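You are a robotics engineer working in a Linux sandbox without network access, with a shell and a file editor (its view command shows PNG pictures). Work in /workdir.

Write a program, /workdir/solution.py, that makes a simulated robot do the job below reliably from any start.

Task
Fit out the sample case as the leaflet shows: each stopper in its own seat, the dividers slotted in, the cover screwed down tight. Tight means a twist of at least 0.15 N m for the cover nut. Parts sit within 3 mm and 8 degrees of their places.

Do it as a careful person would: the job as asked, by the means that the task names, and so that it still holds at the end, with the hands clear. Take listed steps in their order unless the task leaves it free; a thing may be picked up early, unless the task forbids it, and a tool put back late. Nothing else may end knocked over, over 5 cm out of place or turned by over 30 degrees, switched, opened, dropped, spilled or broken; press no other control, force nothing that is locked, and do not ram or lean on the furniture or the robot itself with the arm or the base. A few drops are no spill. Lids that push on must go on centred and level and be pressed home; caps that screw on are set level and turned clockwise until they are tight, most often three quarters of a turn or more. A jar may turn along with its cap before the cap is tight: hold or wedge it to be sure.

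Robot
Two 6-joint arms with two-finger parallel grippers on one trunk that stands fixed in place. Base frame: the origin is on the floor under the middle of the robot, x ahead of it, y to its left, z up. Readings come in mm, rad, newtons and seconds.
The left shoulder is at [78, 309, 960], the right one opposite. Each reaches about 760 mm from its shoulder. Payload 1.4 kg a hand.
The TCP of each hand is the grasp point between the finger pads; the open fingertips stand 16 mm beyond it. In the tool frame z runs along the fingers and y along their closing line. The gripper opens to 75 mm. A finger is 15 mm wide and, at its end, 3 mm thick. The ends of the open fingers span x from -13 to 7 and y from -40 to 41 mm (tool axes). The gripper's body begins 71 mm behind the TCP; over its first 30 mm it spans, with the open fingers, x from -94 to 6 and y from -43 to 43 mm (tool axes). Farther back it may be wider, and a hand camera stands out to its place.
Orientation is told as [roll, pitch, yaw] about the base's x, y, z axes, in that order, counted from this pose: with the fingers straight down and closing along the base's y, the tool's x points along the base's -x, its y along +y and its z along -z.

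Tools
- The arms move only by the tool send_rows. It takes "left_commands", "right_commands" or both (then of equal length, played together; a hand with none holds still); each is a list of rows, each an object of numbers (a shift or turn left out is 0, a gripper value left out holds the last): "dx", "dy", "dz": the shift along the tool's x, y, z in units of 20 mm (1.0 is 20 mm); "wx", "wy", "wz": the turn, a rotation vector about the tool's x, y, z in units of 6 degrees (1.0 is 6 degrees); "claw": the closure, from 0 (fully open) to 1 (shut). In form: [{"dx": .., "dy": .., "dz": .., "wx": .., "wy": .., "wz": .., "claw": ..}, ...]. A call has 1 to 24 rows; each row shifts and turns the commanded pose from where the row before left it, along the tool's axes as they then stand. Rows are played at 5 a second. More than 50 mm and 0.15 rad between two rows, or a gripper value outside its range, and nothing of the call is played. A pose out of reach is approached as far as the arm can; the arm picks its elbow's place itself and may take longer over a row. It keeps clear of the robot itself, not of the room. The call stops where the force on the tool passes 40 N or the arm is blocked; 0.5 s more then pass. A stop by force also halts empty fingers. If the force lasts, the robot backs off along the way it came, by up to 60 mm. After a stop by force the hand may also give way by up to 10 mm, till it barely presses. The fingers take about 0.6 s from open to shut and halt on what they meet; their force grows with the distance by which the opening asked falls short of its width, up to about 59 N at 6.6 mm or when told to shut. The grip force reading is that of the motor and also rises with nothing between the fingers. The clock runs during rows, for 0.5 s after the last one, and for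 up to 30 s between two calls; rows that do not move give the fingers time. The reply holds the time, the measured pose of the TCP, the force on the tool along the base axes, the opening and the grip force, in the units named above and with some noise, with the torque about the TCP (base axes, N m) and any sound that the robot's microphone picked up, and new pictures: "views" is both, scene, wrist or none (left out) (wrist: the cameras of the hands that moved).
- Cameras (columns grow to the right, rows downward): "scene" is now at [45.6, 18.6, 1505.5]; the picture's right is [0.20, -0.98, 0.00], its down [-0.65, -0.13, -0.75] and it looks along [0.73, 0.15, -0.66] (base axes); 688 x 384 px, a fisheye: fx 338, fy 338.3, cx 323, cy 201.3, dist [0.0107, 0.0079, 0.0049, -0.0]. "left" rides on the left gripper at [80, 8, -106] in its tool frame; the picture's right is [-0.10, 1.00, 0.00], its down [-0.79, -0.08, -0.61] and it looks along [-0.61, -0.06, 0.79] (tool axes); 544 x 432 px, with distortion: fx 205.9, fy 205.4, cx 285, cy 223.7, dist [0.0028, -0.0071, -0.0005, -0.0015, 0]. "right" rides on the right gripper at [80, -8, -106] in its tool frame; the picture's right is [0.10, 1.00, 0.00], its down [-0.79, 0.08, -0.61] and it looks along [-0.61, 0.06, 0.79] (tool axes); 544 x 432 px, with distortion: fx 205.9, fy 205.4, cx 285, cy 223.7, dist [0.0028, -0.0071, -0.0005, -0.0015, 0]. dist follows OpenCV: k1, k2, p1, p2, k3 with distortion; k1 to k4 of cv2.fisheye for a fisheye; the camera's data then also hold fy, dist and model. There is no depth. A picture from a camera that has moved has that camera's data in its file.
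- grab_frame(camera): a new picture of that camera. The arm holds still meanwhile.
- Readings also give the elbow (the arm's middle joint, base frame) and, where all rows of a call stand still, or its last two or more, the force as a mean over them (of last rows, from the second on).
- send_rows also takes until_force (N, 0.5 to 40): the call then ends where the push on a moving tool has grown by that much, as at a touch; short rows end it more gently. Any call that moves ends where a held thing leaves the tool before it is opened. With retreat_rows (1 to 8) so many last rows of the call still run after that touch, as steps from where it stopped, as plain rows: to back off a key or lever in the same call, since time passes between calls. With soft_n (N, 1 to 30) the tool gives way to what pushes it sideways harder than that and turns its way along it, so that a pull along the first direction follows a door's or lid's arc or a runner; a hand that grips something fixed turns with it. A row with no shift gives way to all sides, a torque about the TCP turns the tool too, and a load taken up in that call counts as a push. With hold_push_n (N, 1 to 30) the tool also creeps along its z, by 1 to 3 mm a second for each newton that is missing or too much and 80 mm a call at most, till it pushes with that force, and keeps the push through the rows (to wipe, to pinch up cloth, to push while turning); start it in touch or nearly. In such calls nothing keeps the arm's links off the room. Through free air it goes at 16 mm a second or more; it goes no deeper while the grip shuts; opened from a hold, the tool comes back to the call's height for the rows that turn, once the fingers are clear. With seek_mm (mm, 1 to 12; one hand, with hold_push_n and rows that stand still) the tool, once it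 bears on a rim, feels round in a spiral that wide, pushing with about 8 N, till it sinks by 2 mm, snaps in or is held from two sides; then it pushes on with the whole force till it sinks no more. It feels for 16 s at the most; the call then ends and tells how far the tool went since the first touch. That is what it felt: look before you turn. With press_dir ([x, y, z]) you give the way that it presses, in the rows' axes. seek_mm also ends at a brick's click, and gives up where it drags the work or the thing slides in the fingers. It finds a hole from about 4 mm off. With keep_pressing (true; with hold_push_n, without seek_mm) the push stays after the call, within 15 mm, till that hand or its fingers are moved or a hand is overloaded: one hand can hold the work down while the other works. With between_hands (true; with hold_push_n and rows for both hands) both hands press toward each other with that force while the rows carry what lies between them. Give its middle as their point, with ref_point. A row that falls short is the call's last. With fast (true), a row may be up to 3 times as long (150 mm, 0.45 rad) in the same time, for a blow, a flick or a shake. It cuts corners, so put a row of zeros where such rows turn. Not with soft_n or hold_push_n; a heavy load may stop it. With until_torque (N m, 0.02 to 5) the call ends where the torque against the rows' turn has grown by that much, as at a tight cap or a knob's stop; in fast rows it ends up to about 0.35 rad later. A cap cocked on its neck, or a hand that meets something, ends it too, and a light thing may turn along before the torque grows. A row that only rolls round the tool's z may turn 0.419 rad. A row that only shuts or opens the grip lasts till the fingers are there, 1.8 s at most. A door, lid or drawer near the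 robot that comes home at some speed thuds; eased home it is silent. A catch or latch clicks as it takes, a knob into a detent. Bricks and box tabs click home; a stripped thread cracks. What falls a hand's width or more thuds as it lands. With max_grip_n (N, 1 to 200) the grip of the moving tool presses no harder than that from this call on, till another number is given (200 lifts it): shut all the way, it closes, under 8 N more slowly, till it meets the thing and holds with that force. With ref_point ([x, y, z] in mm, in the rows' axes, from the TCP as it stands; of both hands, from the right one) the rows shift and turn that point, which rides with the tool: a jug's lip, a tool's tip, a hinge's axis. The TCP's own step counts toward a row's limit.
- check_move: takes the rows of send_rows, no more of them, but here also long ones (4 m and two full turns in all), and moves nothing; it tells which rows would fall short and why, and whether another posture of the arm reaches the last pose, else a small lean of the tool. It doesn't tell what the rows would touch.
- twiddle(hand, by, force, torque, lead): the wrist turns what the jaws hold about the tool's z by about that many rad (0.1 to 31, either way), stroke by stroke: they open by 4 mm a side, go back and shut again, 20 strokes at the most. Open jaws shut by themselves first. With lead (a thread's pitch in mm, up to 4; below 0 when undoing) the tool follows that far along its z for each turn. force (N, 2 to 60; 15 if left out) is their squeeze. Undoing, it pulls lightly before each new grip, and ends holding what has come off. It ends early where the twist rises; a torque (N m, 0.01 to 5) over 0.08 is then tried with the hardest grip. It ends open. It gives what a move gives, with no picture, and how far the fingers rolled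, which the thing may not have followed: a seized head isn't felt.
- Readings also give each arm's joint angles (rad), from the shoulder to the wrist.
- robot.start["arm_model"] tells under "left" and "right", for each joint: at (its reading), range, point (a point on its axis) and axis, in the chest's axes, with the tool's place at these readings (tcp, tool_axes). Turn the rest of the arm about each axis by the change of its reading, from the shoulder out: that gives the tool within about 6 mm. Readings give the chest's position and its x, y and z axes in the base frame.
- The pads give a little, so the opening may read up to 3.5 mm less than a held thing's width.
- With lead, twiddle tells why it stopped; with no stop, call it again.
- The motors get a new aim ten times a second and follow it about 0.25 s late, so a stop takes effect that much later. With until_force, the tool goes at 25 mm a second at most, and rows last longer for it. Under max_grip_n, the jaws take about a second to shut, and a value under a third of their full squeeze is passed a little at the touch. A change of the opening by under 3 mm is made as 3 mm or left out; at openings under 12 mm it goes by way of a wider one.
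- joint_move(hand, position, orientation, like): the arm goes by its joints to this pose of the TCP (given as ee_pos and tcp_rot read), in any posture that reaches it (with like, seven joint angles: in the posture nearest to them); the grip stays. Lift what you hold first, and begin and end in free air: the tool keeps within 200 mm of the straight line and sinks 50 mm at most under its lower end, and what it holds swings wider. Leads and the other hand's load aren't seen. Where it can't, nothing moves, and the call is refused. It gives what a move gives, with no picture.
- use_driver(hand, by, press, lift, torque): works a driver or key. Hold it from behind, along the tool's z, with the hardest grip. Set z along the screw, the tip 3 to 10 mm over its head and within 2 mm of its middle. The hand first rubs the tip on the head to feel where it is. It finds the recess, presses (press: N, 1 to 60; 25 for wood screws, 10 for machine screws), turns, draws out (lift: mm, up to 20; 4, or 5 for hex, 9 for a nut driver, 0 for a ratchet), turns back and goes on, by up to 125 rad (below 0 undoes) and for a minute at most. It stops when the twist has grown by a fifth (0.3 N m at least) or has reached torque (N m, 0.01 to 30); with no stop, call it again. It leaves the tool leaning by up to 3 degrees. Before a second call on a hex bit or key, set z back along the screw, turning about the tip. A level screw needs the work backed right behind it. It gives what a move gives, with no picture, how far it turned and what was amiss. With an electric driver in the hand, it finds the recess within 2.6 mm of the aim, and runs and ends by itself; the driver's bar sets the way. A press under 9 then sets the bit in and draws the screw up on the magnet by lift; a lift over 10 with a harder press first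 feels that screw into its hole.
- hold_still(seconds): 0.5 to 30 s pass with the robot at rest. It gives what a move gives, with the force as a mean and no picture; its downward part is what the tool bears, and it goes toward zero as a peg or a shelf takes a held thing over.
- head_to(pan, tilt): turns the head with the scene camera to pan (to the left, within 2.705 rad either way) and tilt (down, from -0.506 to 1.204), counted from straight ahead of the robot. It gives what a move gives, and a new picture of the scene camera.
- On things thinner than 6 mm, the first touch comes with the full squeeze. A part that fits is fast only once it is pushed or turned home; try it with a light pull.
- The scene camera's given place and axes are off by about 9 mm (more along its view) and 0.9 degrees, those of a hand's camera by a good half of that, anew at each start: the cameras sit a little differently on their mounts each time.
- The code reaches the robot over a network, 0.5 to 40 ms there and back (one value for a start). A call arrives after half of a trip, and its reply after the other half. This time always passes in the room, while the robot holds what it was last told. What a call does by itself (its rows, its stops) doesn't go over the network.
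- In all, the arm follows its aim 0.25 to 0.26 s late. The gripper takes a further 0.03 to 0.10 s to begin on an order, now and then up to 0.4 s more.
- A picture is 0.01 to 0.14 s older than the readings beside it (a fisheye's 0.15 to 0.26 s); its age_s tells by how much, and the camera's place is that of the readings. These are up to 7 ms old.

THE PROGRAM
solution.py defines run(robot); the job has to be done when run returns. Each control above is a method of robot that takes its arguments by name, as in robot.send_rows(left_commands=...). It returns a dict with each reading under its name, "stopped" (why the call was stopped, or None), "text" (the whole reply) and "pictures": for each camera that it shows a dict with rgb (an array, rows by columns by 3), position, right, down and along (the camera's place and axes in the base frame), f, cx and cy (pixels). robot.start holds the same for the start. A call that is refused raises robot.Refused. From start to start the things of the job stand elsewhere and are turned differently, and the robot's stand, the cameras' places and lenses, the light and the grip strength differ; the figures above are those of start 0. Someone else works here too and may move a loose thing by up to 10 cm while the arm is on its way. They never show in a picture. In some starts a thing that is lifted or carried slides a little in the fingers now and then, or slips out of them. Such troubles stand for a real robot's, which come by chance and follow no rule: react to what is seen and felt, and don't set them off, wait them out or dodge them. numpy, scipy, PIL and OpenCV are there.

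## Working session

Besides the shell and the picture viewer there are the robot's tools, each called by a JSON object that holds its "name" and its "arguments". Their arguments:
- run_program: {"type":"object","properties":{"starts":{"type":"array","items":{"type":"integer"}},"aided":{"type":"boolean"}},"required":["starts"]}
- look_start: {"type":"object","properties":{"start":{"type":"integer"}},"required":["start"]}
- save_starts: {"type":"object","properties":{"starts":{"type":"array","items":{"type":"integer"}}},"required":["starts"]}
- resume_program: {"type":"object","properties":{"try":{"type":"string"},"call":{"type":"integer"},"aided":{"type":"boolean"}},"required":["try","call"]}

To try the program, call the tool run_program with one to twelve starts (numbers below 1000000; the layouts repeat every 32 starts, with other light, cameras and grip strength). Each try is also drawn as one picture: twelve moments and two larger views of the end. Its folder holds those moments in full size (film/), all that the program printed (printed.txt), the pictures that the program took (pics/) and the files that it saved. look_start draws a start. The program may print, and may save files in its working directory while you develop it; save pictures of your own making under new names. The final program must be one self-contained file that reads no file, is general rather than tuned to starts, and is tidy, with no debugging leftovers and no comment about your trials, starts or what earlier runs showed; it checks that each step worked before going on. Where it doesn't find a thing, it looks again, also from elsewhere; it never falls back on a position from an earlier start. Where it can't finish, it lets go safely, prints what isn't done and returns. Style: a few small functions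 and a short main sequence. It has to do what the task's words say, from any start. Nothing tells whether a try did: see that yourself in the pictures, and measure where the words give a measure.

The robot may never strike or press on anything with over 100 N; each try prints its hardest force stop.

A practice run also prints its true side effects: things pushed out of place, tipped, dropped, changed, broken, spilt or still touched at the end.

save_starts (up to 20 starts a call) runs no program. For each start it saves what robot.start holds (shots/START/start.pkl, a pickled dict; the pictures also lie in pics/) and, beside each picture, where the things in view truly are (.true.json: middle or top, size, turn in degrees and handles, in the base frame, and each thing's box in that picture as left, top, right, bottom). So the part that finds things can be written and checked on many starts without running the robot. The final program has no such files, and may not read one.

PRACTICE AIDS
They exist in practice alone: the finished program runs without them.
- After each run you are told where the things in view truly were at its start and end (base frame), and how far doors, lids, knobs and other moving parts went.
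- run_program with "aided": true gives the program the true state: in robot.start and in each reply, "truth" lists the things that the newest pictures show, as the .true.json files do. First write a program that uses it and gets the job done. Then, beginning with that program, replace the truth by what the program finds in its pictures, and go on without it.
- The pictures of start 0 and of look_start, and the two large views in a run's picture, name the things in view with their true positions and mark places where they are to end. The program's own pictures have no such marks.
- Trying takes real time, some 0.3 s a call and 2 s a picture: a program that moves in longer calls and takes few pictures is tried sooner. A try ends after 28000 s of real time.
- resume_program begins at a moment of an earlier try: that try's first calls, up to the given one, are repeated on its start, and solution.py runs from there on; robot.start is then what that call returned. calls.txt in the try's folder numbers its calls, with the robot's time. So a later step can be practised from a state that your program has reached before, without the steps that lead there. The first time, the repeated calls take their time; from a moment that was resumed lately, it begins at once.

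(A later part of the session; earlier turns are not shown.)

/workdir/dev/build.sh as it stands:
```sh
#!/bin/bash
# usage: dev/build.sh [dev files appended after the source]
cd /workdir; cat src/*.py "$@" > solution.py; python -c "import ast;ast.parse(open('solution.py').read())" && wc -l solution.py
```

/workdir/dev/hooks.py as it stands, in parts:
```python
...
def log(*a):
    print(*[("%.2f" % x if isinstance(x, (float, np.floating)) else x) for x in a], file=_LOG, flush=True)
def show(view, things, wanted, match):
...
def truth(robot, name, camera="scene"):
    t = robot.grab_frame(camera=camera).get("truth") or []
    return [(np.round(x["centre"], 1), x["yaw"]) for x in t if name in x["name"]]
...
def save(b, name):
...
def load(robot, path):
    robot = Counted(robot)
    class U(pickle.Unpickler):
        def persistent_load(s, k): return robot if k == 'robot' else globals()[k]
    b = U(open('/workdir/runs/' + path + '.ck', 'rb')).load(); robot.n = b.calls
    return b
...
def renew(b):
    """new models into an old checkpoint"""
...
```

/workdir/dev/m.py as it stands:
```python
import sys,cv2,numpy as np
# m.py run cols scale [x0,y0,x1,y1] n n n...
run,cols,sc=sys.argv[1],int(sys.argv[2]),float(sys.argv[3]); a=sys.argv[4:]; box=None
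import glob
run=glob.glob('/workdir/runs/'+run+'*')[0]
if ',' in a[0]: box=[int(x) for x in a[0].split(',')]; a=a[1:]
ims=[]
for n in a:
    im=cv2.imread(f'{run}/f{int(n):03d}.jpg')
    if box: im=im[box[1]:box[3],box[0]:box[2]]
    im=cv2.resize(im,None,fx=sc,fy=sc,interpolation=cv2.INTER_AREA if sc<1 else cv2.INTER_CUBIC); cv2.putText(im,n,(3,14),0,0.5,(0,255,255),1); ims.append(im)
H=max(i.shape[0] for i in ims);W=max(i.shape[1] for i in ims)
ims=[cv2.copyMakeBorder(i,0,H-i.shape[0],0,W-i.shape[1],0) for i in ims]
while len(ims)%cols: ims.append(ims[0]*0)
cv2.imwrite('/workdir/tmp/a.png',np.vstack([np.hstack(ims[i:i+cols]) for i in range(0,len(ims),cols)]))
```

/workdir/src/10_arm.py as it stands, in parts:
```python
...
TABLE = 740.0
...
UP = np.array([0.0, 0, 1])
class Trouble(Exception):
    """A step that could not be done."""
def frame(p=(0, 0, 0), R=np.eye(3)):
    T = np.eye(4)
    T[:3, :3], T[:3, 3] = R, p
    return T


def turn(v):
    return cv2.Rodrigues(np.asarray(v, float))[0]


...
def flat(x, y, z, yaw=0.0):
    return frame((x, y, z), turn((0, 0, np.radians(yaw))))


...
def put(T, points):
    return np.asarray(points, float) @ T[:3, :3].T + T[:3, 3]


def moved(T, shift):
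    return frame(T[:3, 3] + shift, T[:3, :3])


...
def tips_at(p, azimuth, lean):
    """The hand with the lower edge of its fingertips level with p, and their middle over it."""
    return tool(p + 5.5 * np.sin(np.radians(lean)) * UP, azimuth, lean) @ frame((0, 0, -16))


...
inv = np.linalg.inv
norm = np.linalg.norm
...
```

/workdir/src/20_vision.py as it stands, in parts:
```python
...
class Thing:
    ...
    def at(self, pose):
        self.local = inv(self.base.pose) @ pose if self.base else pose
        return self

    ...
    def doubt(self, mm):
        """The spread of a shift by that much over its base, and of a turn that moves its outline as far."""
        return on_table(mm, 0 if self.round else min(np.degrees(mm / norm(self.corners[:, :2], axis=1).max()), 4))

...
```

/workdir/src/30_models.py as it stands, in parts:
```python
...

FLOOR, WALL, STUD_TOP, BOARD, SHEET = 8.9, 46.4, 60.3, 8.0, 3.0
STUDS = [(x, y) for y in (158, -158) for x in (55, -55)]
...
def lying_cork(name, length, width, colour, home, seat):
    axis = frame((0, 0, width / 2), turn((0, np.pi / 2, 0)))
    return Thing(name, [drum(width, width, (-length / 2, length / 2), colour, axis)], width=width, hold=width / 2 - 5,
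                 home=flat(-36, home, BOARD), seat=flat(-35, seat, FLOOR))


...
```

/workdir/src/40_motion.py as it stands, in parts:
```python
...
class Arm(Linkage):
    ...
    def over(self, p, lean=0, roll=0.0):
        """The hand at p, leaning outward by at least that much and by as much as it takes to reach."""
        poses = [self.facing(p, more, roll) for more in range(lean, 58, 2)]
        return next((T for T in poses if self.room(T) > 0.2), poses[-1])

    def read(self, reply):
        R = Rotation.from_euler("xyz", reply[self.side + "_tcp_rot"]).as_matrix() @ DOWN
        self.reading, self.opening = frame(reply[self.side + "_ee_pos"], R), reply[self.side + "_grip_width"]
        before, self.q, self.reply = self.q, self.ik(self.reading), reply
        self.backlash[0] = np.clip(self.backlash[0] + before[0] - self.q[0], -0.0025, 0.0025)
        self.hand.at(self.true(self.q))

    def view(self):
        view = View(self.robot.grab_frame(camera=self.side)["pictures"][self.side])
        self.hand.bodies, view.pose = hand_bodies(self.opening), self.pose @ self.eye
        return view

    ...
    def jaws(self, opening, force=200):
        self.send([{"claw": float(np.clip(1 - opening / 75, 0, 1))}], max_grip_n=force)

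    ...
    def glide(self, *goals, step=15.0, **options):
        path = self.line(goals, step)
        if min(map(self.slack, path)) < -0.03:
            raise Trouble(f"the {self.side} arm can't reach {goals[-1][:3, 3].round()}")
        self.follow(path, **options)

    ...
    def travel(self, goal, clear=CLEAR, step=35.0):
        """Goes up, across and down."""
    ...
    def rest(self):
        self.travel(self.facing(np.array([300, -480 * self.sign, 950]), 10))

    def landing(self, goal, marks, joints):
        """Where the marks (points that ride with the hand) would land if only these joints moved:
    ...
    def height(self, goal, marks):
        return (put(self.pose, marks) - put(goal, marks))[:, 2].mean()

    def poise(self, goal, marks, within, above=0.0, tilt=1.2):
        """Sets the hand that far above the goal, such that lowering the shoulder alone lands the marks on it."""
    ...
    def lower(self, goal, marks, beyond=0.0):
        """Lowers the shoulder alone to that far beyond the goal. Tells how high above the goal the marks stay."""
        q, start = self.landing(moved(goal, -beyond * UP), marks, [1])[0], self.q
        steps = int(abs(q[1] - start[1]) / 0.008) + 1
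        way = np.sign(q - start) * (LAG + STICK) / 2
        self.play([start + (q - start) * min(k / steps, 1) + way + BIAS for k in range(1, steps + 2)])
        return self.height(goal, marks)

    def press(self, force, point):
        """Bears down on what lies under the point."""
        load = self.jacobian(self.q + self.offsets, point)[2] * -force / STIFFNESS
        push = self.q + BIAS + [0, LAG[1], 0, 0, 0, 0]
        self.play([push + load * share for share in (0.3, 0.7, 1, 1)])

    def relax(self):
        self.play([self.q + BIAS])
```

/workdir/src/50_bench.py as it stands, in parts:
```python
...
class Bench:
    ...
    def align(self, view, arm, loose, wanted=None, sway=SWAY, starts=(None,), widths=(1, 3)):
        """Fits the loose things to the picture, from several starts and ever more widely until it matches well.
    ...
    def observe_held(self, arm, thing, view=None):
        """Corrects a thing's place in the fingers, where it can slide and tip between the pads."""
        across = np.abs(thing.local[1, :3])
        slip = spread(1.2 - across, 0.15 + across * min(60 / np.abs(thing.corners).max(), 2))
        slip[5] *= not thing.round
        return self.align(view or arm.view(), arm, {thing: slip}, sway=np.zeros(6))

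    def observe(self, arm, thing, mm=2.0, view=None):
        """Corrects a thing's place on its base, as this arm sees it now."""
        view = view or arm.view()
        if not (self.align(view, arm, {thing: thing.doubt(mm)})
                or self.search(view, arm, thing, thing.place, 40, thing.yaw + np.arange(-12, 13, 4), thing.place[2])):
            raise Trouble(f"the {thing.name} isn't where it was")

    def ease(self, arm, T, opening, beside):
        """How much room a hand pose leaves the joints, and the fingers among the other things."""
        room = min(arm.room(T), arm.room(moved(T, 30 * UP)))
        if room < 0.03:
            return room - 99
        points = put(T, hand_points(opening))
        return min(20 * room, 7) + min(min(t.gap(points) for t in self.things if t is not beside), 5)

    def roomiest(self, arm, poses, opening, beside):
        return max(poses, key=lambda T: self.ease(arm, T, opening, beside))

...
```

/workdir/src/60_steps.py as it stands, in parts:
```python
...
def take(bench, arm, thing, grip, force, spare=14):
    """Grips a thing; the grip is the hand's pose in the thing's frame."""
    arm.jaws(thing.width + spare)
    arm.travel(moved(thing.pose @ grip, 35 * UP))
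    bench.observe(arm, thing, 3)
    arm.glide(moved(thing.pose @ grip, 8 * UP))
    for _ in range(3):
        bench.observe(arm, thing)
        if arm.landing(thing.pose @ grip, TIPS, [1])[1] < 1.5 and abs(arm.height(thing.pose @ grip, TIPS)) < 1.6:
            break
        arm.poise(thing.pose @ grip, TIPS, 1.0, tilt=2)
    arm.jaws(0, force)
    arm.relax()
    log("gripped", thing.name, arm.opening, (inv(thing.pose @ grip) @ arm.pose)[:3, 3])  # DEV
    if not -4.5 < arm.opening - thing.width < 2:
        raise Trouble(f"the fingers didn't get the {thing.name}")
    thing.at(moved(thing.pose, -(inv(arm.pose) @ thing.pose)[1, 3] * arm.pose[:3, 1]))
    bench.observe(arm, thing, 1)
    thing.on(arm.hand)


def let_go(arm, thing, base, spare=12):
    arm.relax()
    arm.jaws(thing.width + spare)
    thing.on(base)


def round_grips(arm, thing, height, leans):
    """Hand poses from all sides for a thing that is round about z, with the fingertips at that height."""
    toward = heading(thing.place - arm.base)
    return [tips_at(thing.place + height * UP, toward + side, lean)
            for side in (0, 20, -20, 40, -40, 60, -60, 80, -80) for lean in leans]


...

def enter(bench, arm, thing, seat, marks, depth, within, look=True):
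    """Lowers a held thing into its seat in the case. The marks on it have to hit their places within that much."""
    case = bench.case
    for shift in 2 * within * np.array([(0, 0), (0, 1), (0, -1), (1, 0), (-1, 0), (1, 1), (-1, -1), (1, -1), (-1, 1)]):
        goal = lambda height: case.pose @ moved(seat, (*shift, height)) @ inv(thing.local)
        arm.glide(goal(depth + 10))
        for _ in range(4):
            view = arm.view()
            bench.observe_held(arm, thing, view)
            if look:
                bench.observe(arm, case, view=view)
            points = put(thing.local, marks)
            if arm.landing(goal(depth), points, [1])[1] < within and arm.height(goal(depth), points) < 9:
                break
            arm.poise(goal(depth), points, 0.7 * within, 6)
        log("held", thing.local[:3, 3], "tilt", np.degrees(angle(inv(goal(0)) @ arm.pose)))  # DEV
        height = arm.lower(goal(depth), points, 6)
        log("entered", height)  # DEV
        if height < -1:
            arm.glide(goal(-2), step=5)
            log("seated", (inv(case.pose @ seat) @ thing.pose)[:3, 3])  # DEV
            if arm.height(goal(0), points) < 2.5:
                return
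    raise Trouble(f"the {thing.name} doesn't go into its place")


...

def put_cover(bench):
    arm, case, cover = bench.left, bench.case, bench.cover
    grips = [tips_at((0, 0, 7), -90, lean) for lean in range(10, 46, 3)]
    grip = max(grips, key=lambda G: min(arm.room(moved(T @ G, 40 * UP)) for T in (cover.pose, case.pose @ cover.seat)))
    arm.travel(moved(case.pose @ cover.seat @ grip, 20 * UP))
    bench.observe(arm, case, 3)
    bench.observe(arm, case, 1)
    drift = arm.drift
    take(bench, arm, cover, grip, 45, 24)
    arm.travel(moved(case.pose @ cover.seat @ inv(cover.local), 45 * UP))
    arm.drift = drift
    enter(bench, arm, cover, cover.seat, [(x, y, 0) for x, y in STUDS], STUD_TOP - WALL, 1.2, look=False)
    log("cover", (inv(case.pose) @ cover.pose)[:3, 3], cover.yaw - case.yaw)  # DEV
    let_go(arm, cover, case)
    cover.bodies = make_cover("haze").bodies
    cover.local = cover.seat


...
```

{"name": "resume_program", "arguments": {"try": "018_start0", "call": 171}}

```text
start 0: the program ran to its end; ended at 875 s after 613 calls; force stops 0; side effects: none; picture: runs/024_start0/film.png
truly, at the start (base frame, mm): sample case middle [582.0, 12.0, 770.0], turned -90.0 degrees; long wine cork middle [457.0, -399.0, 760.0], turned -95.0 degrees; natural wine cork middle [470.0, -246.0, 760.0], turned -95.0 degrees; fat sparkling cork middle [452.0, -450.0, 763.0], turned -95.0 degrees; dark granule cork middle [465.0, -297.0, 759.0], turned -95.0 degrees; short wine cork middle [461.0, -348.0, 759.0], turned -95.0 degrees; plastic-top stopper middle [533.0, -354.0, 764.0], turned -95.0 degrees; wood-top stopper middle [524.0, -456.0, 765.0], turned -95.0 degrees; jar bung middle [542.0, -253.0, 760.0], turned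 -95.0 degrees; metal-top stopper middle [537.0, -303.0, 764.0], turned -95.0 degrees; tapered flask cork middle [528.0, -405.0, 764.0], turned -95.0 degrees; long divider middle [705.0, -27.0, 766.0], turned -88.0 degrees; short divider middle [642.0, -307.0, 766.0], turned -118.0 degrees; short divider middle [673.0, -324.0, 766.0], turned -118.0 degrees; short divider middle [705.0, -341.0, 766.0], turned -118.0 degrees; short divider middle [737.0, -358.0, 766.0], turned -118.0 degrees
truly, at the end (base frame, mm): sample case middle [440.0, -3.0, 770.0], turned -93.0 degrees; long wine cork middle [411.0, 119.0, 761.0], turned -92.0 degrees; natural wine cork middle [408.0, 58.0, 760.0], turned -92.0 degrees; fat sparkling cork middle [404.0, -3.0, 763.0], turned -92.0 degrees; dark granule cork middle [402.0, -63.0, 760.0], turned -92.0 degrees; short wine cork middle [400.0, -123.0, 762.0], turned -93.0 degrees; plastic-top stopper middle [480.0, 115.0, 765.0], turned -75.0 degrees; wood-top stopper middle [478.0, 55.0, 767.0], turned -57.0 degrees; jar bung middle [475.0, -5.0, 760.0], turned -95.0 degrees; metal-top stopper middle [472.0, -65.0, 765.0], turned -96.0 degrees; tapered flask cork middle [469.0, -125.0, 766.0], turned -96.0 degrees; long divider middle [705.0, -27.0, 766.0], turned -88.0 degrees; short divider middle [642.0, -307.0, 766.0], turned -118.0 degrees; short divider middle [673.0, -324.0, 766.0], turned -118.0 degrees; short divider middle [705.0, -341.0, 766.0], turned -118.0 degrees; short divider middle [737.0, -358.0, 766.0], turned -118.0 degrees
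```

```bash
cd /workdir; cat > dev/lg.sh <<'E'
#!/bin/bash
# compact log view: dev/lg.sh RUN [first] [count]; poise runs are shown as count + last state
python - "$@" <<'P'
import sys,glob,re
a=sys.argv[1:]; L=open(glob.glob('/workdir/runs/'+a[0]+'*')[0]+'/log.txt').read().split('\n'); out=['']; n=0
for i,l in enumerate(L):
    if 'nudge' in l or re.match(r' *m \d',l) or not l.strip(): continue
    l=re.sub(r' +',' ',l).replace('[ ','[').replace(' ]',']')
    if l.startswith(' poise'):
        n+=1; last=l[7:]; continue
    if n: out[-1]+=' P%d(%s)'%(n,last); n=0
    m=re.match(r' \[(\d+)\] fit (.*) ([\d.]+) n=',l)
    if m: out[-1]+=' %d:%s%s'%(int(m[1]),m[2].replace(' ','')[:4],m[3][1:])
    elif l.startswith(' '): out[-1]+=' |'+l
    else: out.append(l)
f=int(a[1]) if len(a)>1 else 0; c=int(a[2]) if len(a)>2 else 90
for l in out[f:][:c]: print(l[:420])
P
E
sed -i 's/log("held", /log(" held", /; s/log("entered"/log(" entered"/; s/log("seated"/log(" seated"/; s/log("gripped", thing.name, /log(" gripped", /' src/60_steps.py; sed -i 's/^held/ held/; s/^entered/ entered/; s/^seated/ seated/' runs/024_start0/log.txt; dev/lg.sh 024
```

```text
long wine cork 19.37 28 0 0 1:long.94 2:long.74 P6(0.42 0.20 h -0.5) 3:long.66
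gripped long wine cork 24.40 [-0.52 -0.47 0.14] 4:long.56 5:long.55 6:case.84 7:long.76 8:case.85 P5(0.52 0.40 h 6.7) 9:long.54 10:long.51 11:case.72 | held [4.53 0.09 24.39] tilt [-0.31 -0.81 0.18] | entered -1.86 | seated [-0.65 0.27 1.32] 12:case.71 13:long.74
placed True [-0.23 1.49 0.] 0.07 272.50
natural wine cork 23.76 8 0 0 14:natu.96 15:natu.92 P3(0.96 0.60 h -0.2) 16:natu.81
gripped natural wine cork 23.80 [-0.42 0.26 0.18] 17:natu.75 18:case.79 19:natu.69 20:case.79 P5(0.30 1.08 h 7.2) 21:natu.72 22:case.81 P2(0.46 1.11 h 7.3) 23:natu.73 24:case.82 | held [1.85 -0.04 23.1] tilt [0.36 0.19 -0.] | entered -1.27 | seated [-0.27 0.76 2.21] 25:case.58 26:case.65 27:natu.74
placed True [-0.22 0.69 0.] 0.01 307.10
fat sparkling cork 23.76 8 0 0 28:fats.96 29:fats.94 P10(0.09 0.18 h 0.7) 30:fats.91
gripped fat sparkling cork 29.70 [-0.46 0.42 -0.69] 31:fats.70 32:case.71 33:fats.70 34:case.76 P5(0.27 1.08 h 5.4) 35:fats.70 36:case.76 | held [2.12 -0.06 27.16] tilt [0.75 -0.56 0.01] | entered -4.47 | seated [-2.09 0.95 -0.68] 37:case.63 38:fats.79
placed True [-1.09 -0.96 0.] -0.04 349.40
dark granule cork 23.76 8 0 0 39:dark.96 40:dark.94 P4(0.81 0.73 h 0.1) 41:dark.97
gripped dark granule cork 22.70 [-0.23 0.92 0.19] 42:dark.95 43:case.75 44:dark.88 45:case.73 P2(0.54 0.92 h 5.4) 46:dark.80 47:case.71 P5(0.46 0.68 h 5.3) 48:dark.86 49:case.73 | held [1.72 -0.2 23.34] tilt [0.15 -1.03 -0.04] | entered 0.38 50:dark.69 51:case.75 P4(0.11 0.78 h 4.0) 52:dark.79 53:case.75 | held [0.64 -0.19 22.56] tilt [-0.18 -1.47 0.24] | entered 1.22 54:dark.73 55:case.73 P3(0.22 0.35 h 5.9) 56:dark
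placed True [-0.49 -0.74 0.] 0.14 436.50
short wine cork 21.65 8 0 0 97:shor.89 98:shor.86 P5(0.47 1.39 h -0.4) 99:shor.82 P2(0.89 0.77 h -0.4) 100:shor.76
gripped short wine cork 21.60 [0.74 -0.36 0.26] 101:shor.71 102:case.71 103:shor.70 104:case.65 P9(0.29 0.59 h 5.8) 105:shor.62 106:shor.62 107:case.68 | held [-0.08 -0.07 22.37] tilt [0.12 -0.4 0.02] | entered -0.49 108:shor.67 109:case.67 P3(0.44 0.09 h 7.0) 110:shor.54 111:shor.55 112:case.69 | held [0.22 -0.1 21.92] tilt [-0.54 -1.04 0.06] | entered -0.31 113:shor.55 114:shor.55 115:case.67 P4(0.43 0.65 h 7.7) 11
placed True [0.68 -0.58 0.] 1.78 547.30
plastic-top stopper 23.04 32 0 20 156:plas.69 157:plas.79 P2(0.66 0.64 h -0.1) 158:plas.68
gripped plastic-top stopper 19.10 [1.14 0.38 0.04] 159:plas.65 160:case.69 161:plas.13 162:plas.11 163:case.55 164:case.54 P13(0.26 0.66 h 3.9) 165:plas.20 166:plas.24 167:case.60 168:case.61 | held [8.44 0.03 31.81] tilt [0.21 0.27 -0.] | entered -0.61 169:plas.17 170:plas.18 171:case.54 172:case.55 P11(0.44 1.19 h 7.3) 173:plas.12 174:plas.16 175:case.57 176:case.57 | held [8.44 0.03 31.81] tilt [0.23 0.2 -0.12] | 
placed True [-0.82 0.86 0.] 0.00 651.20
wood-top stopper 23.40 20 0 40 215:wood.87 216:wood.84 P2(0.18 1.02 h -0.8) 217:wood.72
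gripped wood-top stopper 19.10 [0.81 0.19 0.57] 218:wood.86 219:case.56 220:case.55 221:wood.61 222:wood.58 223:case.56 224:case.57 P10(0.54 1.06 h 6.8) 225:wood.59 226:wood.54 227:case.64 P4(0.27 0.07 h 5.8) 228:wood.57 229:wood.55 230:case.56 231:case.55 | held [5.52 0.26 33.69] tilt [0.09 -0.88 0.11] | entered -2.58 | seated [-0.03 0.4 0.41] 232:case.69 233:wood.74
placed True [0.88 0.52 0.] -0.00 692.00
jar bung 23.64 12 0 0 234:jarb.04 235:jarb.03 236:jarb.93 237:jarb.87 P3(0.51 0.84 h -0.9) 238:jarb.89
gripped jar bung 38.30 [-0.41 0.54 0.4] 239:jarb.80 240:case.75 241:jarb.87 242:case.76 P14(0.19 1.14 h 5.4) 243:jarb.81 244:case.75 | held [2.16 0.1 23.54] tilt [-0.25 -1.81 0.11] | entered 0.47 245:jarb.84 246:case.74 P3(0.08 0.65 h 7.6) 247:jarb.83 248:case.73 | held [2.17 0.07 23.52] tilt [0.09 -0.4 -0.08] | entered 0.38 249:jarb.81 250:case.73 P10(0.42 0.72 h 5.9) 251:jarb.81 252:case.76 P3(0.43 0.71 h 8.0) 253:
placed True [-0.49 0.14 0.] 0.00 769.00
metal-top stopper 23.76 8 0 0 265:meta.80 266:meta.81 P5(0.31 0.79 h 0.3) 267:meta.85
gripped metal-top stopper 18.90 [-0. -0.44 -0.35] 268:meta.87 269:case.75 270:meta.57 271:meta.61 272:case.67 P5(0.52 0.85 h 6.6) 273:meta.64 274:case.73 | held [2.47 -0.14 33.34] tilt [0.4 -0.57 -0.11] | entered -1.36 | seated [-0.44 0.36 2.7] 275:meta.61 276:meta.72 277:case.67 P5(0.38 0.53 h 5.7) 278:meta.57 279:meta.63 280:case.70 P11(0.55 0.37 h 5.6) 281:meta.63 282:case.70 P2(0.48 0.18 h 5.6) 283:meta.57 284:me
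placed True [-0.7 -0.43 0.] 0.00 823.80
tapered flask cork 23.76 8 0 0 288:tape.89 289:tape.74 P3(0.50 1.03 h -0.6) 290:tape.68
gripped tapered flask cork 19.60 [-0.35 -0.28 0.8] 291:tape.78 292:case.69 293:tape.61 294:tape.64 295:case.62 P6(0.35 0.73 h 6.2) 296:tape.64 297:case.65 P2(0.19 0.34 h 5.9) 298:tape.76 299:case.65 | held [2.51 -0.27 30.62] tilt [-0.09 -0.49 0.13] | entered 1.42 300:tape.60 301:tape.63 302:case.61 303:case.62 P5(0.52 0.30 h 5.8) 304:tape.68 305:case.66 P2(0.09 0.44 h 7.1) 306:tape.75 307:case.66 | held [2.39 -0.25 3
placed True [-0.21 0.29 0.] 0.00 870.10
SAVED stoppers call 784 t 874.80
```

```bash
cd /workdir && cat > dev/x9.py <<'E'
def main(robot):
    b=renew(load(robot,'024_start0/stoppers')); a=b.right; a.jaws(75)
    for y in (-110,-40,40,110):
        a.travel(a.over(b.case.place+[25,y,95],0))
        v=a.view(); b.observe(a,b.case,view=v); show(v,b.things+[a.hand],b.stoppers,0)
    log([(t['name'][:5],t['centre'],t['size']) for t in b.robot.grab_frame(camera='scene')['truth']][:11])
E
grep -v -e nudge -e poise -e ' m 0' -e fit runs/024_start0/log.txt | grep -e entered -e seated -e placed | tr -s ' ' | cut -c1-30| sed 's/entered//; s/placed.*/\n/' | tr -d '\n' | sed 's/seated/S/g' | cut -c1-900; python dev/m.py 024 3 1.0 240,250,840,700 96 155 233
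```

```text
  -1.86 S [-0.65 0.27 1.32]  -1.27 S [-0.27 0.76 2.21]  -4.47 S [-2.09 0.95 -0.68]  0.38  1.22  0.44  1.23  0.04  1.92  -1.54 S [-2.43 -1.14 1.8 ]  -0.49  -0.31  -0.08  0.80  -0.28  -0.30  -0.68  -1.97 S [ 2.23 -0.9 2. ]  -0.61  -0.19  -0.32  -0.80  -4.00 S [-1.12 0.67 0.39]  -2.58 S [-0.03 0.4 0.41]  0.47  0.38  1.18  -0.63  -1.66 S [-1.55 0.53 1.28]  -1.36 S [-0.44 0.36 2.7 ]  -1.37 S [-0.13 0.62 2.13]  1.42  0.95  -2.46 S [-1.57 0.19 1.11]
```

View /workdir/tmp/a.png

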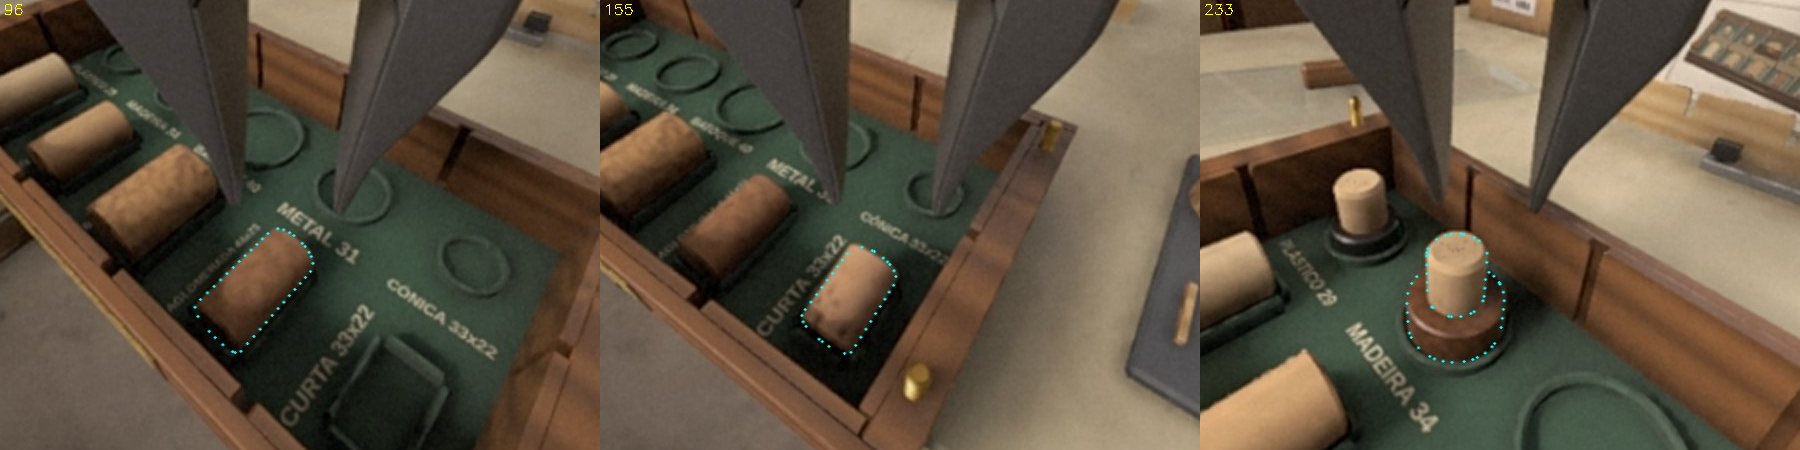

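```bash
cd /workdir && cat > dev/x9.py <<'E'
def main(robot):
    b=renew(load(robot,'024_start0/stoppers')); a=b.right
    def tr(): log([(t['name'][:5],t['centre'][2],[round(x) for x in t['size']]) for t in b.robot.grab_frame(camera='scene')['truth']][1:11])
    tr(); a.jaws(8)
    for i in (4,6,9,3):
        s=b.stoppers[i]; top=s.place+s.corners[:,2].max()*UP
        goal=b.roomiest(a,round_grips(a,s,s.corners[:,2].max(),range(4,30,4)),8,s)
        a.travel(moved(goal,12*UP)); v=a.view(); b.observe(a,b.case,view=v); show(v,b.things+[a.hand],b.stoppers,0)
        a.poise(goal,[(0,0,16)],1.0,6,tilt=3); log(s.name,a.lower(goal,[(0,0,16)],3))
        for f in (2,5,12):
            a.press(f,top); log('  ',f,a.height(goal,[(0,0,16)]),a.reply['right_contact_force'],a.reply.get('sound'))
        a.relax(); a.glide(moved(goal,30*UP))
    a.rest(); tr()
E
dev/build.sh dev/hooks.py dev/x9.py
```

```text
1160 solution.py
```

{"name": "resume_program", "arguments": {"try": "024_start0", "call": 784, "aided": true}}

```text
start 0: the program ran to its end; ended at 875 s after 5 calls; force stops 0; side effects: none; picture: runs/025_start0/film.png
truly, at the start (base frame, mm): sample case middle [582.0, 12.0, 770.0], turned -90.0 degrees; long wine cork middle [457.0, -399.0, 760.0], turned -95.0 degrees; natural wine cork middle [470.0, -246.0, 760.0], turned -95.0 degrees; fat sparkling cork middle [452.0, -450.0, 763.0], turned -95.0 degrees; dark granule cork middle [465.0, -297.0, 759.0], turned -95.0 degrees; short wine cork middle [461.0, -348.0, 759.0], turned -95.0 degrees; plastic-top stopper middle [533.0, -354.0, 764.0], turned -95.0 degrees; wood-top stopper middle [524.0, -456.0, 765.0], turned -95.0 degrees; jar bung middle [542.0, -253.0, 760.0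], turned -95.0 degrees; metal-top stopper middle [537.0, -303.0, 764.0], turned -95.0 degrees; tapered flask cork middle [528.0, -405.0, 764.0], turned -95.0 degrees; long divider middle [705.0, -27.0, 766.0], turned -88.0 degrees; short divider middle [642.0, -307.0, 766.0], turned -118.0 degrees; short divider middle [673.0, -324.0, 766.0], turned -118.0 degrees; short divider middle [705.0, -341.0, 766.0], turned -118.0 degrees; short divider middle [737.0, -358.0, 766.0], turned -118.0 degrees
truly, at the end (base frame, mm): sample case middle [441.0, -3.0, 770.0], turned -92.0 degrees; long wine cork middle [412.0, 121.0, 761.0], turned -92.0 degrees; natural wine cork middle [408.0, 57.0, 760.0], turned -92.0 degrees; fat sparkling cork middle [407.0, -1.0, 767.0], turned -92.0 degrees; dark granule cork middle [465.0, -296.0, 760.0], turned -95.0 degrees; short wine cork middle [401.0, -121.0, 759.0], turned -92.0 degrees; plastic-top stopper middle [480.0, 115.0, 765.0], turned -73.0 degrees; wood-top stopper middle [479.0, 56.0, 768.0], turned -56.0 degrees; jar bung middle [547.0, -261.0, 760.0], turned -85.0 degrees; metal-top stopper middle [473.0, -64.0, 767.0], turned -96.0 degrees; tapered flask cork middle [470.0, -123.0, 767.0], turned -92.0 degrees; long divider middle [705.0, -27.0, 766.0], turned -88.0 degrees; short divider middle [642.0, -307.0, 766.0], turned -118.0 degrees; short divider middle [673.0, -324.0, 766.0], turned -118.0 degrees; short divider middle [705.0, -341.0, 766.0], turned -118.0 degrees; short divider middle [737.0, -358.0, 766.0], turned -118.0 degrees
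CRASH
```

```bash
cd /workdir; dev/lg.sh 025
```

```text
[('long ', 761.0, [25, 25, 54]), ('natur', 760.0, [24, 24, 45]), ('fat s', 767.0, [30, 30, 48]), ('dark ', 760.0, [23, 23, 44]), ('short', 759.0, [22, 22, 33]), ('plast', 765.0, [29, 29, 32]), ('wood-', 768.0, [34, 34, 34]), ('jar b', 760.0, [40, 40, 25]), ('metal', 767.0, [31, 31, 33]), ('taper', 767.0, [22, 22, 33])] 1:case.38 2:case.39 3:case.30 4:case.38 5:case.06 6:case.38 7:case.05 8:case.09
CRASH Traceback (most recent call last): | File "solution.py", line 1136, in run | try: main(robot) | ~~~~^^^^^^^ | File "solution.py", line 1155, in main | a.travel(moved(goal,12*UP)); v=a.view(); b.observe(a,b.case,view=v); show(v,b.things+[a.hand],b.stoppers,0) | ~~~~~~~~~^^^^^^^^^^^^^^^^^ | File "solution.py", line 818, in observe | raise Trouble(f"the {thing.name} isn't where it was")
<run_path>.Trouble: the case isn't where it was
```

```bash
cd /workdir
python - <<'E'
p='/workdir/src/60_steps.py'; s=open(p).read()
a=s.index('def enter('); b=s.index('def put_cover')
s=s[:a]+'''def aim(bench, arm, thing, goal, marks, within, look=True):
    """Poises a held thing over a pose in the case, so that lowering lands its marks there."""
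    for _ in range(4):
        view = arm.view()
        bench.observe_held(arm, thing, view)
        if look:
            bench.observe(arm, bench.case, view=view)
        hand, points = bench.case.pose @ goal @ inv(thing.local), put(thing.local, marks)
        if arm.landing(hand, points, [1])[1] < within and 2 < arm.height(hand, points) < 9:
            break
        arm.poise(hand, points, 0.7 * within, 6)
    return hand, points


def carry(bench, arm, thing, *poses, **options):
    """Moves a held thing through poses in the case."""
    arm.glide(*(bench.case.pose @ T @ inv(thing.local) for T in poses), **options)


def heights(bench, thing, marks):
    """How high above the case's floor the marks on a thing are."""
    return put(thing.pose, marks)[:, 2] - TABLE - FLOOR


def enter(bench, arm, thing, seat, marks, depth, within, rest=0.0, look=True):
    """Lowers a held thing straight into its seat, down to the height where it is to be let go."""
    for shift in 2 * within * np.array([(0, 0), (0, 1), (0, -1), (1, 0), (-1, 0), (1, 1), (-1, -1), (1, -1), (-1, 1)]):
        carry(bench, arm, thing, moved(seat, (*shift, depth + 10)))
        height = arm.lower(*aim(bench, arm, thing, moved(seat, (*shift, depth)), marks, within, look), 6)
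        log(" entered", height)  # DEV
        if height < -1:
            carry(bench, arm, thing, moved(seat, (rest - 2) * UP), step=5)
            log(" seated", (inv(bench.case.pose @ seat) @ thing.pose)[:3, 3])  # DEV
            if thing.place[2] - TABLE - seat[2, 3] < rest + 2.5:
                return
    raise Trouble(f"the {thing.name} doesn't go into its place")


def tipped(toe, height, ahead, tip, aside=0.0):
    """A shift up and toward the toe, with a tip about the toe that raises the heel, and a swing of the heel (mm)."""
    way, length = toe / norm(toe), 2 * norm(toe)
    return frame(toe + height * UP + ahead * way, turn((tip * np.cross(UP, way) + aside * UP) / length)) @ frame(-toe)


def edge_into_ring(bench, arm, stopper, seat, toe):
    """Sets the stopper's edge into the ring, draws it against the ring's wall and lays it level."""
    tip = 0.35 * norm(toe)
    for _ in range(4):
        carry(bench, arm, stopper, seat @ tipped(toe, RING + 10, -2.5, tip))
        hand, points = aim(bench, arm, stopper, seat @ tipped(toe, RING, -2.5, tip), [toe], 1.0)
        log(" entered", arm.lower(hand, points, 4))  # DEV
        carry(bench, arm, stopper, seat @ tipped(toe, 0, 3, tip), step=1.5, push=1)
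        log(" drawn", (inv(bench.case.pose @ seat) @ stopper.pose)[:3, 3], heights(bench, stopper, [toe]))  # DEV
        for aside in (0, 3, -3):
            carry(bench, arm, stopper, seat @ frame(np.cross(UP, toe) * aside / norm(toe)) @ tipped(toe, -2, 2, 0), step=5, push=1)
            log(" level", (inv(bench.case.pose @ seat) @ stopper.pose)[:3, 3])  # DEV
            if heights(bench, stopper, [(0, 0, 0)])[0] < 1.5:
                return
    raise Trouble(f"the {stopper.name} doesn't go into its ring")


def put_stopper(bench, stopper):
    arm, case = bench.right, bench.case
    sides = range(-80, 81, 20) if stopper.round else [0]
    stopper.at(stopper.pose @ flat(0, 0, 0, -stopper.yaw * stopper.round))
    options = []
    for lean in range(8, 31, 4):
        grips = [tips_at((0, 0, stopper.hold), side, lean) for side in sides]
        ends = [[bench.ease(arm, T @ G, stopper.width + spare, stopper) for G in grips]
                for T, spare in ((stopper.pose, 14), (case.pose @ stopper.seat, 8))]
        pick, place = (np.argmax(np.array(end) - 0.01 * np.abs(sides)) for end in ends)
        options.append((ends[0][pick] + ends[1][place] - 0.03 * lean, lean, sides[pick], sides[place]))
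    worth, lean, pick, place = max(options)
    log(stopper.name, worth, lean, pick, place)  # DEV
    take(bench, arm, stopper, tips_at((0, 0, stopper.hold), pick, lean), 10)
    seat = stopper.seat @ flat(0, 0, 0, place - pick)
    arm.travel(moved(case.pose @ seat @ inv(stopper.local), 45 * UP))
    bench.observe(arm, case, 3)
    if stopper.round:
        edge_into_ring(bench, arm, stopper, seat, put(flat(0, 0, 0, pick), (-stopper.corners[:, 0].max(), 0, 0)))
    else:
        enter(bench, arm, stopper, seat, [(x, 0, 0) for x in (-20, 20)], BOX, 0.8, max(BOX - stopper.hold, 0))
    for f in (2, 6):  # DEV
        if stopper.round: arm.press(f, stopper.place); log(" press", heights(bench, stopper, [(0, 0, 0)]))  # DEV
    let_go(arm, stopper, case, 8)
    arm.glide(moved(arm.pose, 25 * UP), step=5)
    arm.glide(arm.over(stopper.place + [15, 0, 70], 5))
    view = arm.view()
    bench.observe(arm, case, view=view)
    stopper.local = seat
    ok = bench.align(view, arm, {stopper: stopper.doubt(1.5)}, sway=np.zeros(6))
    log(" placed", ok, (inv(seat) @ stopper.local)[:3, 3], arm.reply["t"], truth(bench.robot, stopper.name, "right"))  # DEV


'''+s[b:]
s=s.replace("STUD_TOP - WALL, 1.2, look=False)","STUD_TOP - WALL, 1.2, look=False)")
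open(p,'w').write(s)
p='/workdir/src/30_models.py'; s=open(p).read()
s=s.replace("FLOOR, WALL, STUD_TOP, BOARD, SHEET = 8.9, 46.4, 60.3, 8.0, 3.0","FLOOR, WALL, STUD_TOP, BOARD, SHEET = 8.4, 46.4, 60.3, 8.0, 3.0\nRING, BOX = 4.0, 10.0       # the heights of the seats' rims")
s=s.replace("hold=width / 2 - 5","hold=width / 2 - 4")
open(p,'w').write(s)
E
sed -i 's/\[:420\]/[:520]/; s/if m: out\[-1\]+=\(.*\)$/if m: out[-1]+=(\1) if float(m[3])<float(__import__("os").environ.get("Q",0.55)) else ""/' dev/lg.sh
cat > dev/x8.py <<'E'
def main(robot):
    b=renew(load(robot,'018_start0/drawn'))
    for s in b.stoppers[3:]:
        try: put_stopper(b,s)
        except Trouble as e: log(e); break
    b.right.rest(); save(b,'stoppers')
E
dev/build.sh dev/hooks.py dev/x8.py
```

```text
1193 solution.py
```

{"name": "resume_program", "arguments": {"try": "018_start0", "call": 171, "aided": true}}

```text
start 0: the program ran to its end; ended at 323 s after 79 calls; force stops 0; side effects: show black is still touched; picture: runs/026_start0/film.png
truly, at the start (base frame, mm): sample case middle [582.0, 12.0, 770.0], turned -90.0 degrees; long wine cork middle [457.0, -399.0, 760.0], turned -95.0 degrees; natural wine cork middle [470.0, -246.0, 760.0], turned -95.0 degrees; fat sparkling cork middle [452.0, -450.0, 763.0], turned -95.0 degrees; dark granule cork middle [465.0, -297.0, 759.0], turned -95.0 degrees; short wine cork middle [461.0, -348.0, 759.0], turned -95.0 degrees; plastic-top stopper middle [533.0, -354.0, 764.0], turned -95.0 degrees; wood-top stopper middle [524.0, -456.0, 765.0], turned -95.0 degrees; jar bung middle [542.0, -253.0, 760.0], turned -95.0 degrees; metal-top stopper middle [537.0, -303.0, 764.0], turned -95.0 degrees; tapered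 flask cork middle [528.0, -405.0, 764.0], turned -95.0 degrees; long divider middle [705.0, -27.0, 766.0], turned -88.0 degrees; short divider middle [642.0, -307.0, 766.0], turned -118.0 degrees; short divider middle [673.0, -324.0, 766.0], turned -118.0 degrees; short divider middle [705.0, -341.0, 766.0], turned -118.0 degrees; short divider middle [737.0, -358.0, 766.0], turned -118.0 degrees
truly, at the end (base frame, mm): sample case middle [443.0, -2.0, 770.0], turned -92.0 degrees; long wine cork middle [457.0, -399.0, 760.0], turned -95.0 degrees; natural wine cork middle [470.0, -247.0, 760.0], turned -95.0 degrees; fat sparkling cork middle [452.0, -450.0, 763.0], turned -95.0 degrees; dark granule cork middle [405.0, -62.0, 759.0], turned -92.0 degrees; short wine cork middle [404.0, -121.0, 759.0], turned -92.0 degrees; plastic-top stopper middle [297.0, -480.0, 931.0], turned -130.0 degrees; wood-top stopper middle [524.0, -456.0, 765.0], turned -95.0 degrees; jar bung middle [542.0, -253.0, 760.0], turned -95.0 degrees; metal-top stopper middle [537.0, -304.0, 764.0], turned -95.0 degrees; tapered flask cork middle [528.0, -405.0, 764.0], turned -95.0 degrees; long divider middle [705.0, -27.0, 766.0], turned -88.0 degrees; short divider middle [642.0, -307.0, 766.0], turned -118.0 degrees; short divider middle [673.0, -324.0, 766.0], turned -118.0 degrees; short divider middle [705.0, -341.0, 766.0], turned -118.0 degrees; short divider middle [737.0, -358.0, 766.0], turned -118.0 degrees
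```

```bash
cd /workdir; dev/lg.sh 026
```

```text
dark granule cork 23.76 8 0 0 P3(0.51 0.34 h -0.7) | gripped 22.70 [0.45 -0.43 0.75] P3(0.54 0.66 h 6.8) | entered -4.75 | seated [-1.35 -0.11 3.03] | placed True [-0.54 -0.24 0.] 264.70 [(array([405., -62., 759.]), -92.0)]
short wine cork 22.00 8 0 0 P6(0.77 0.28 h -0.2) | gripped 21.60 [-0.12 0.09 -0.12] P3(0.45 0.14 h 6.1) | entered -5.05 | seated [-0.08 0.12 2.92] | placed True [0.41 0.29 0.] 295.70 [(array([404., -121., 759.]), -92.0)]
plastic-top stopper 21.12 28 0 40 P4(0.33 0.68 h -0.8) | gripped 18.90 [1.11 0.31 0.73] 30:case.49 31:case.54 32:plas.24 33:plas.19 34:case.36 35:case.38 36:case.03 37:case.20 38:case.11 39:case.24 40:case.11 41:case.37
the case isn't where it was
SAVED stoppers call 250 t 322.70
```

```bash
cd /workdir && python dev/m.py 026 2 0.8 32 35; grep -B1 -e '\[03[0-5]' runs/026_start0/log.txt | paste -sd' ' | tr -s ' '
```

```text
 m 0.63 w 0.34 [030] fit case 0.49 n=239 m 0.63 w 0.44 [031] fit case 0.54 n=239 m 0.24 w 0.24 [032] fit plastic-to 0.24 n=47 m 0.19 w 0.18 [033] fit plastic-to 0.19 n=45 m 0.46 w 0.27 [034] fit case 0.36 n=170 m 0.49 w 0.27 [035] fit case 0.38 n=139
```

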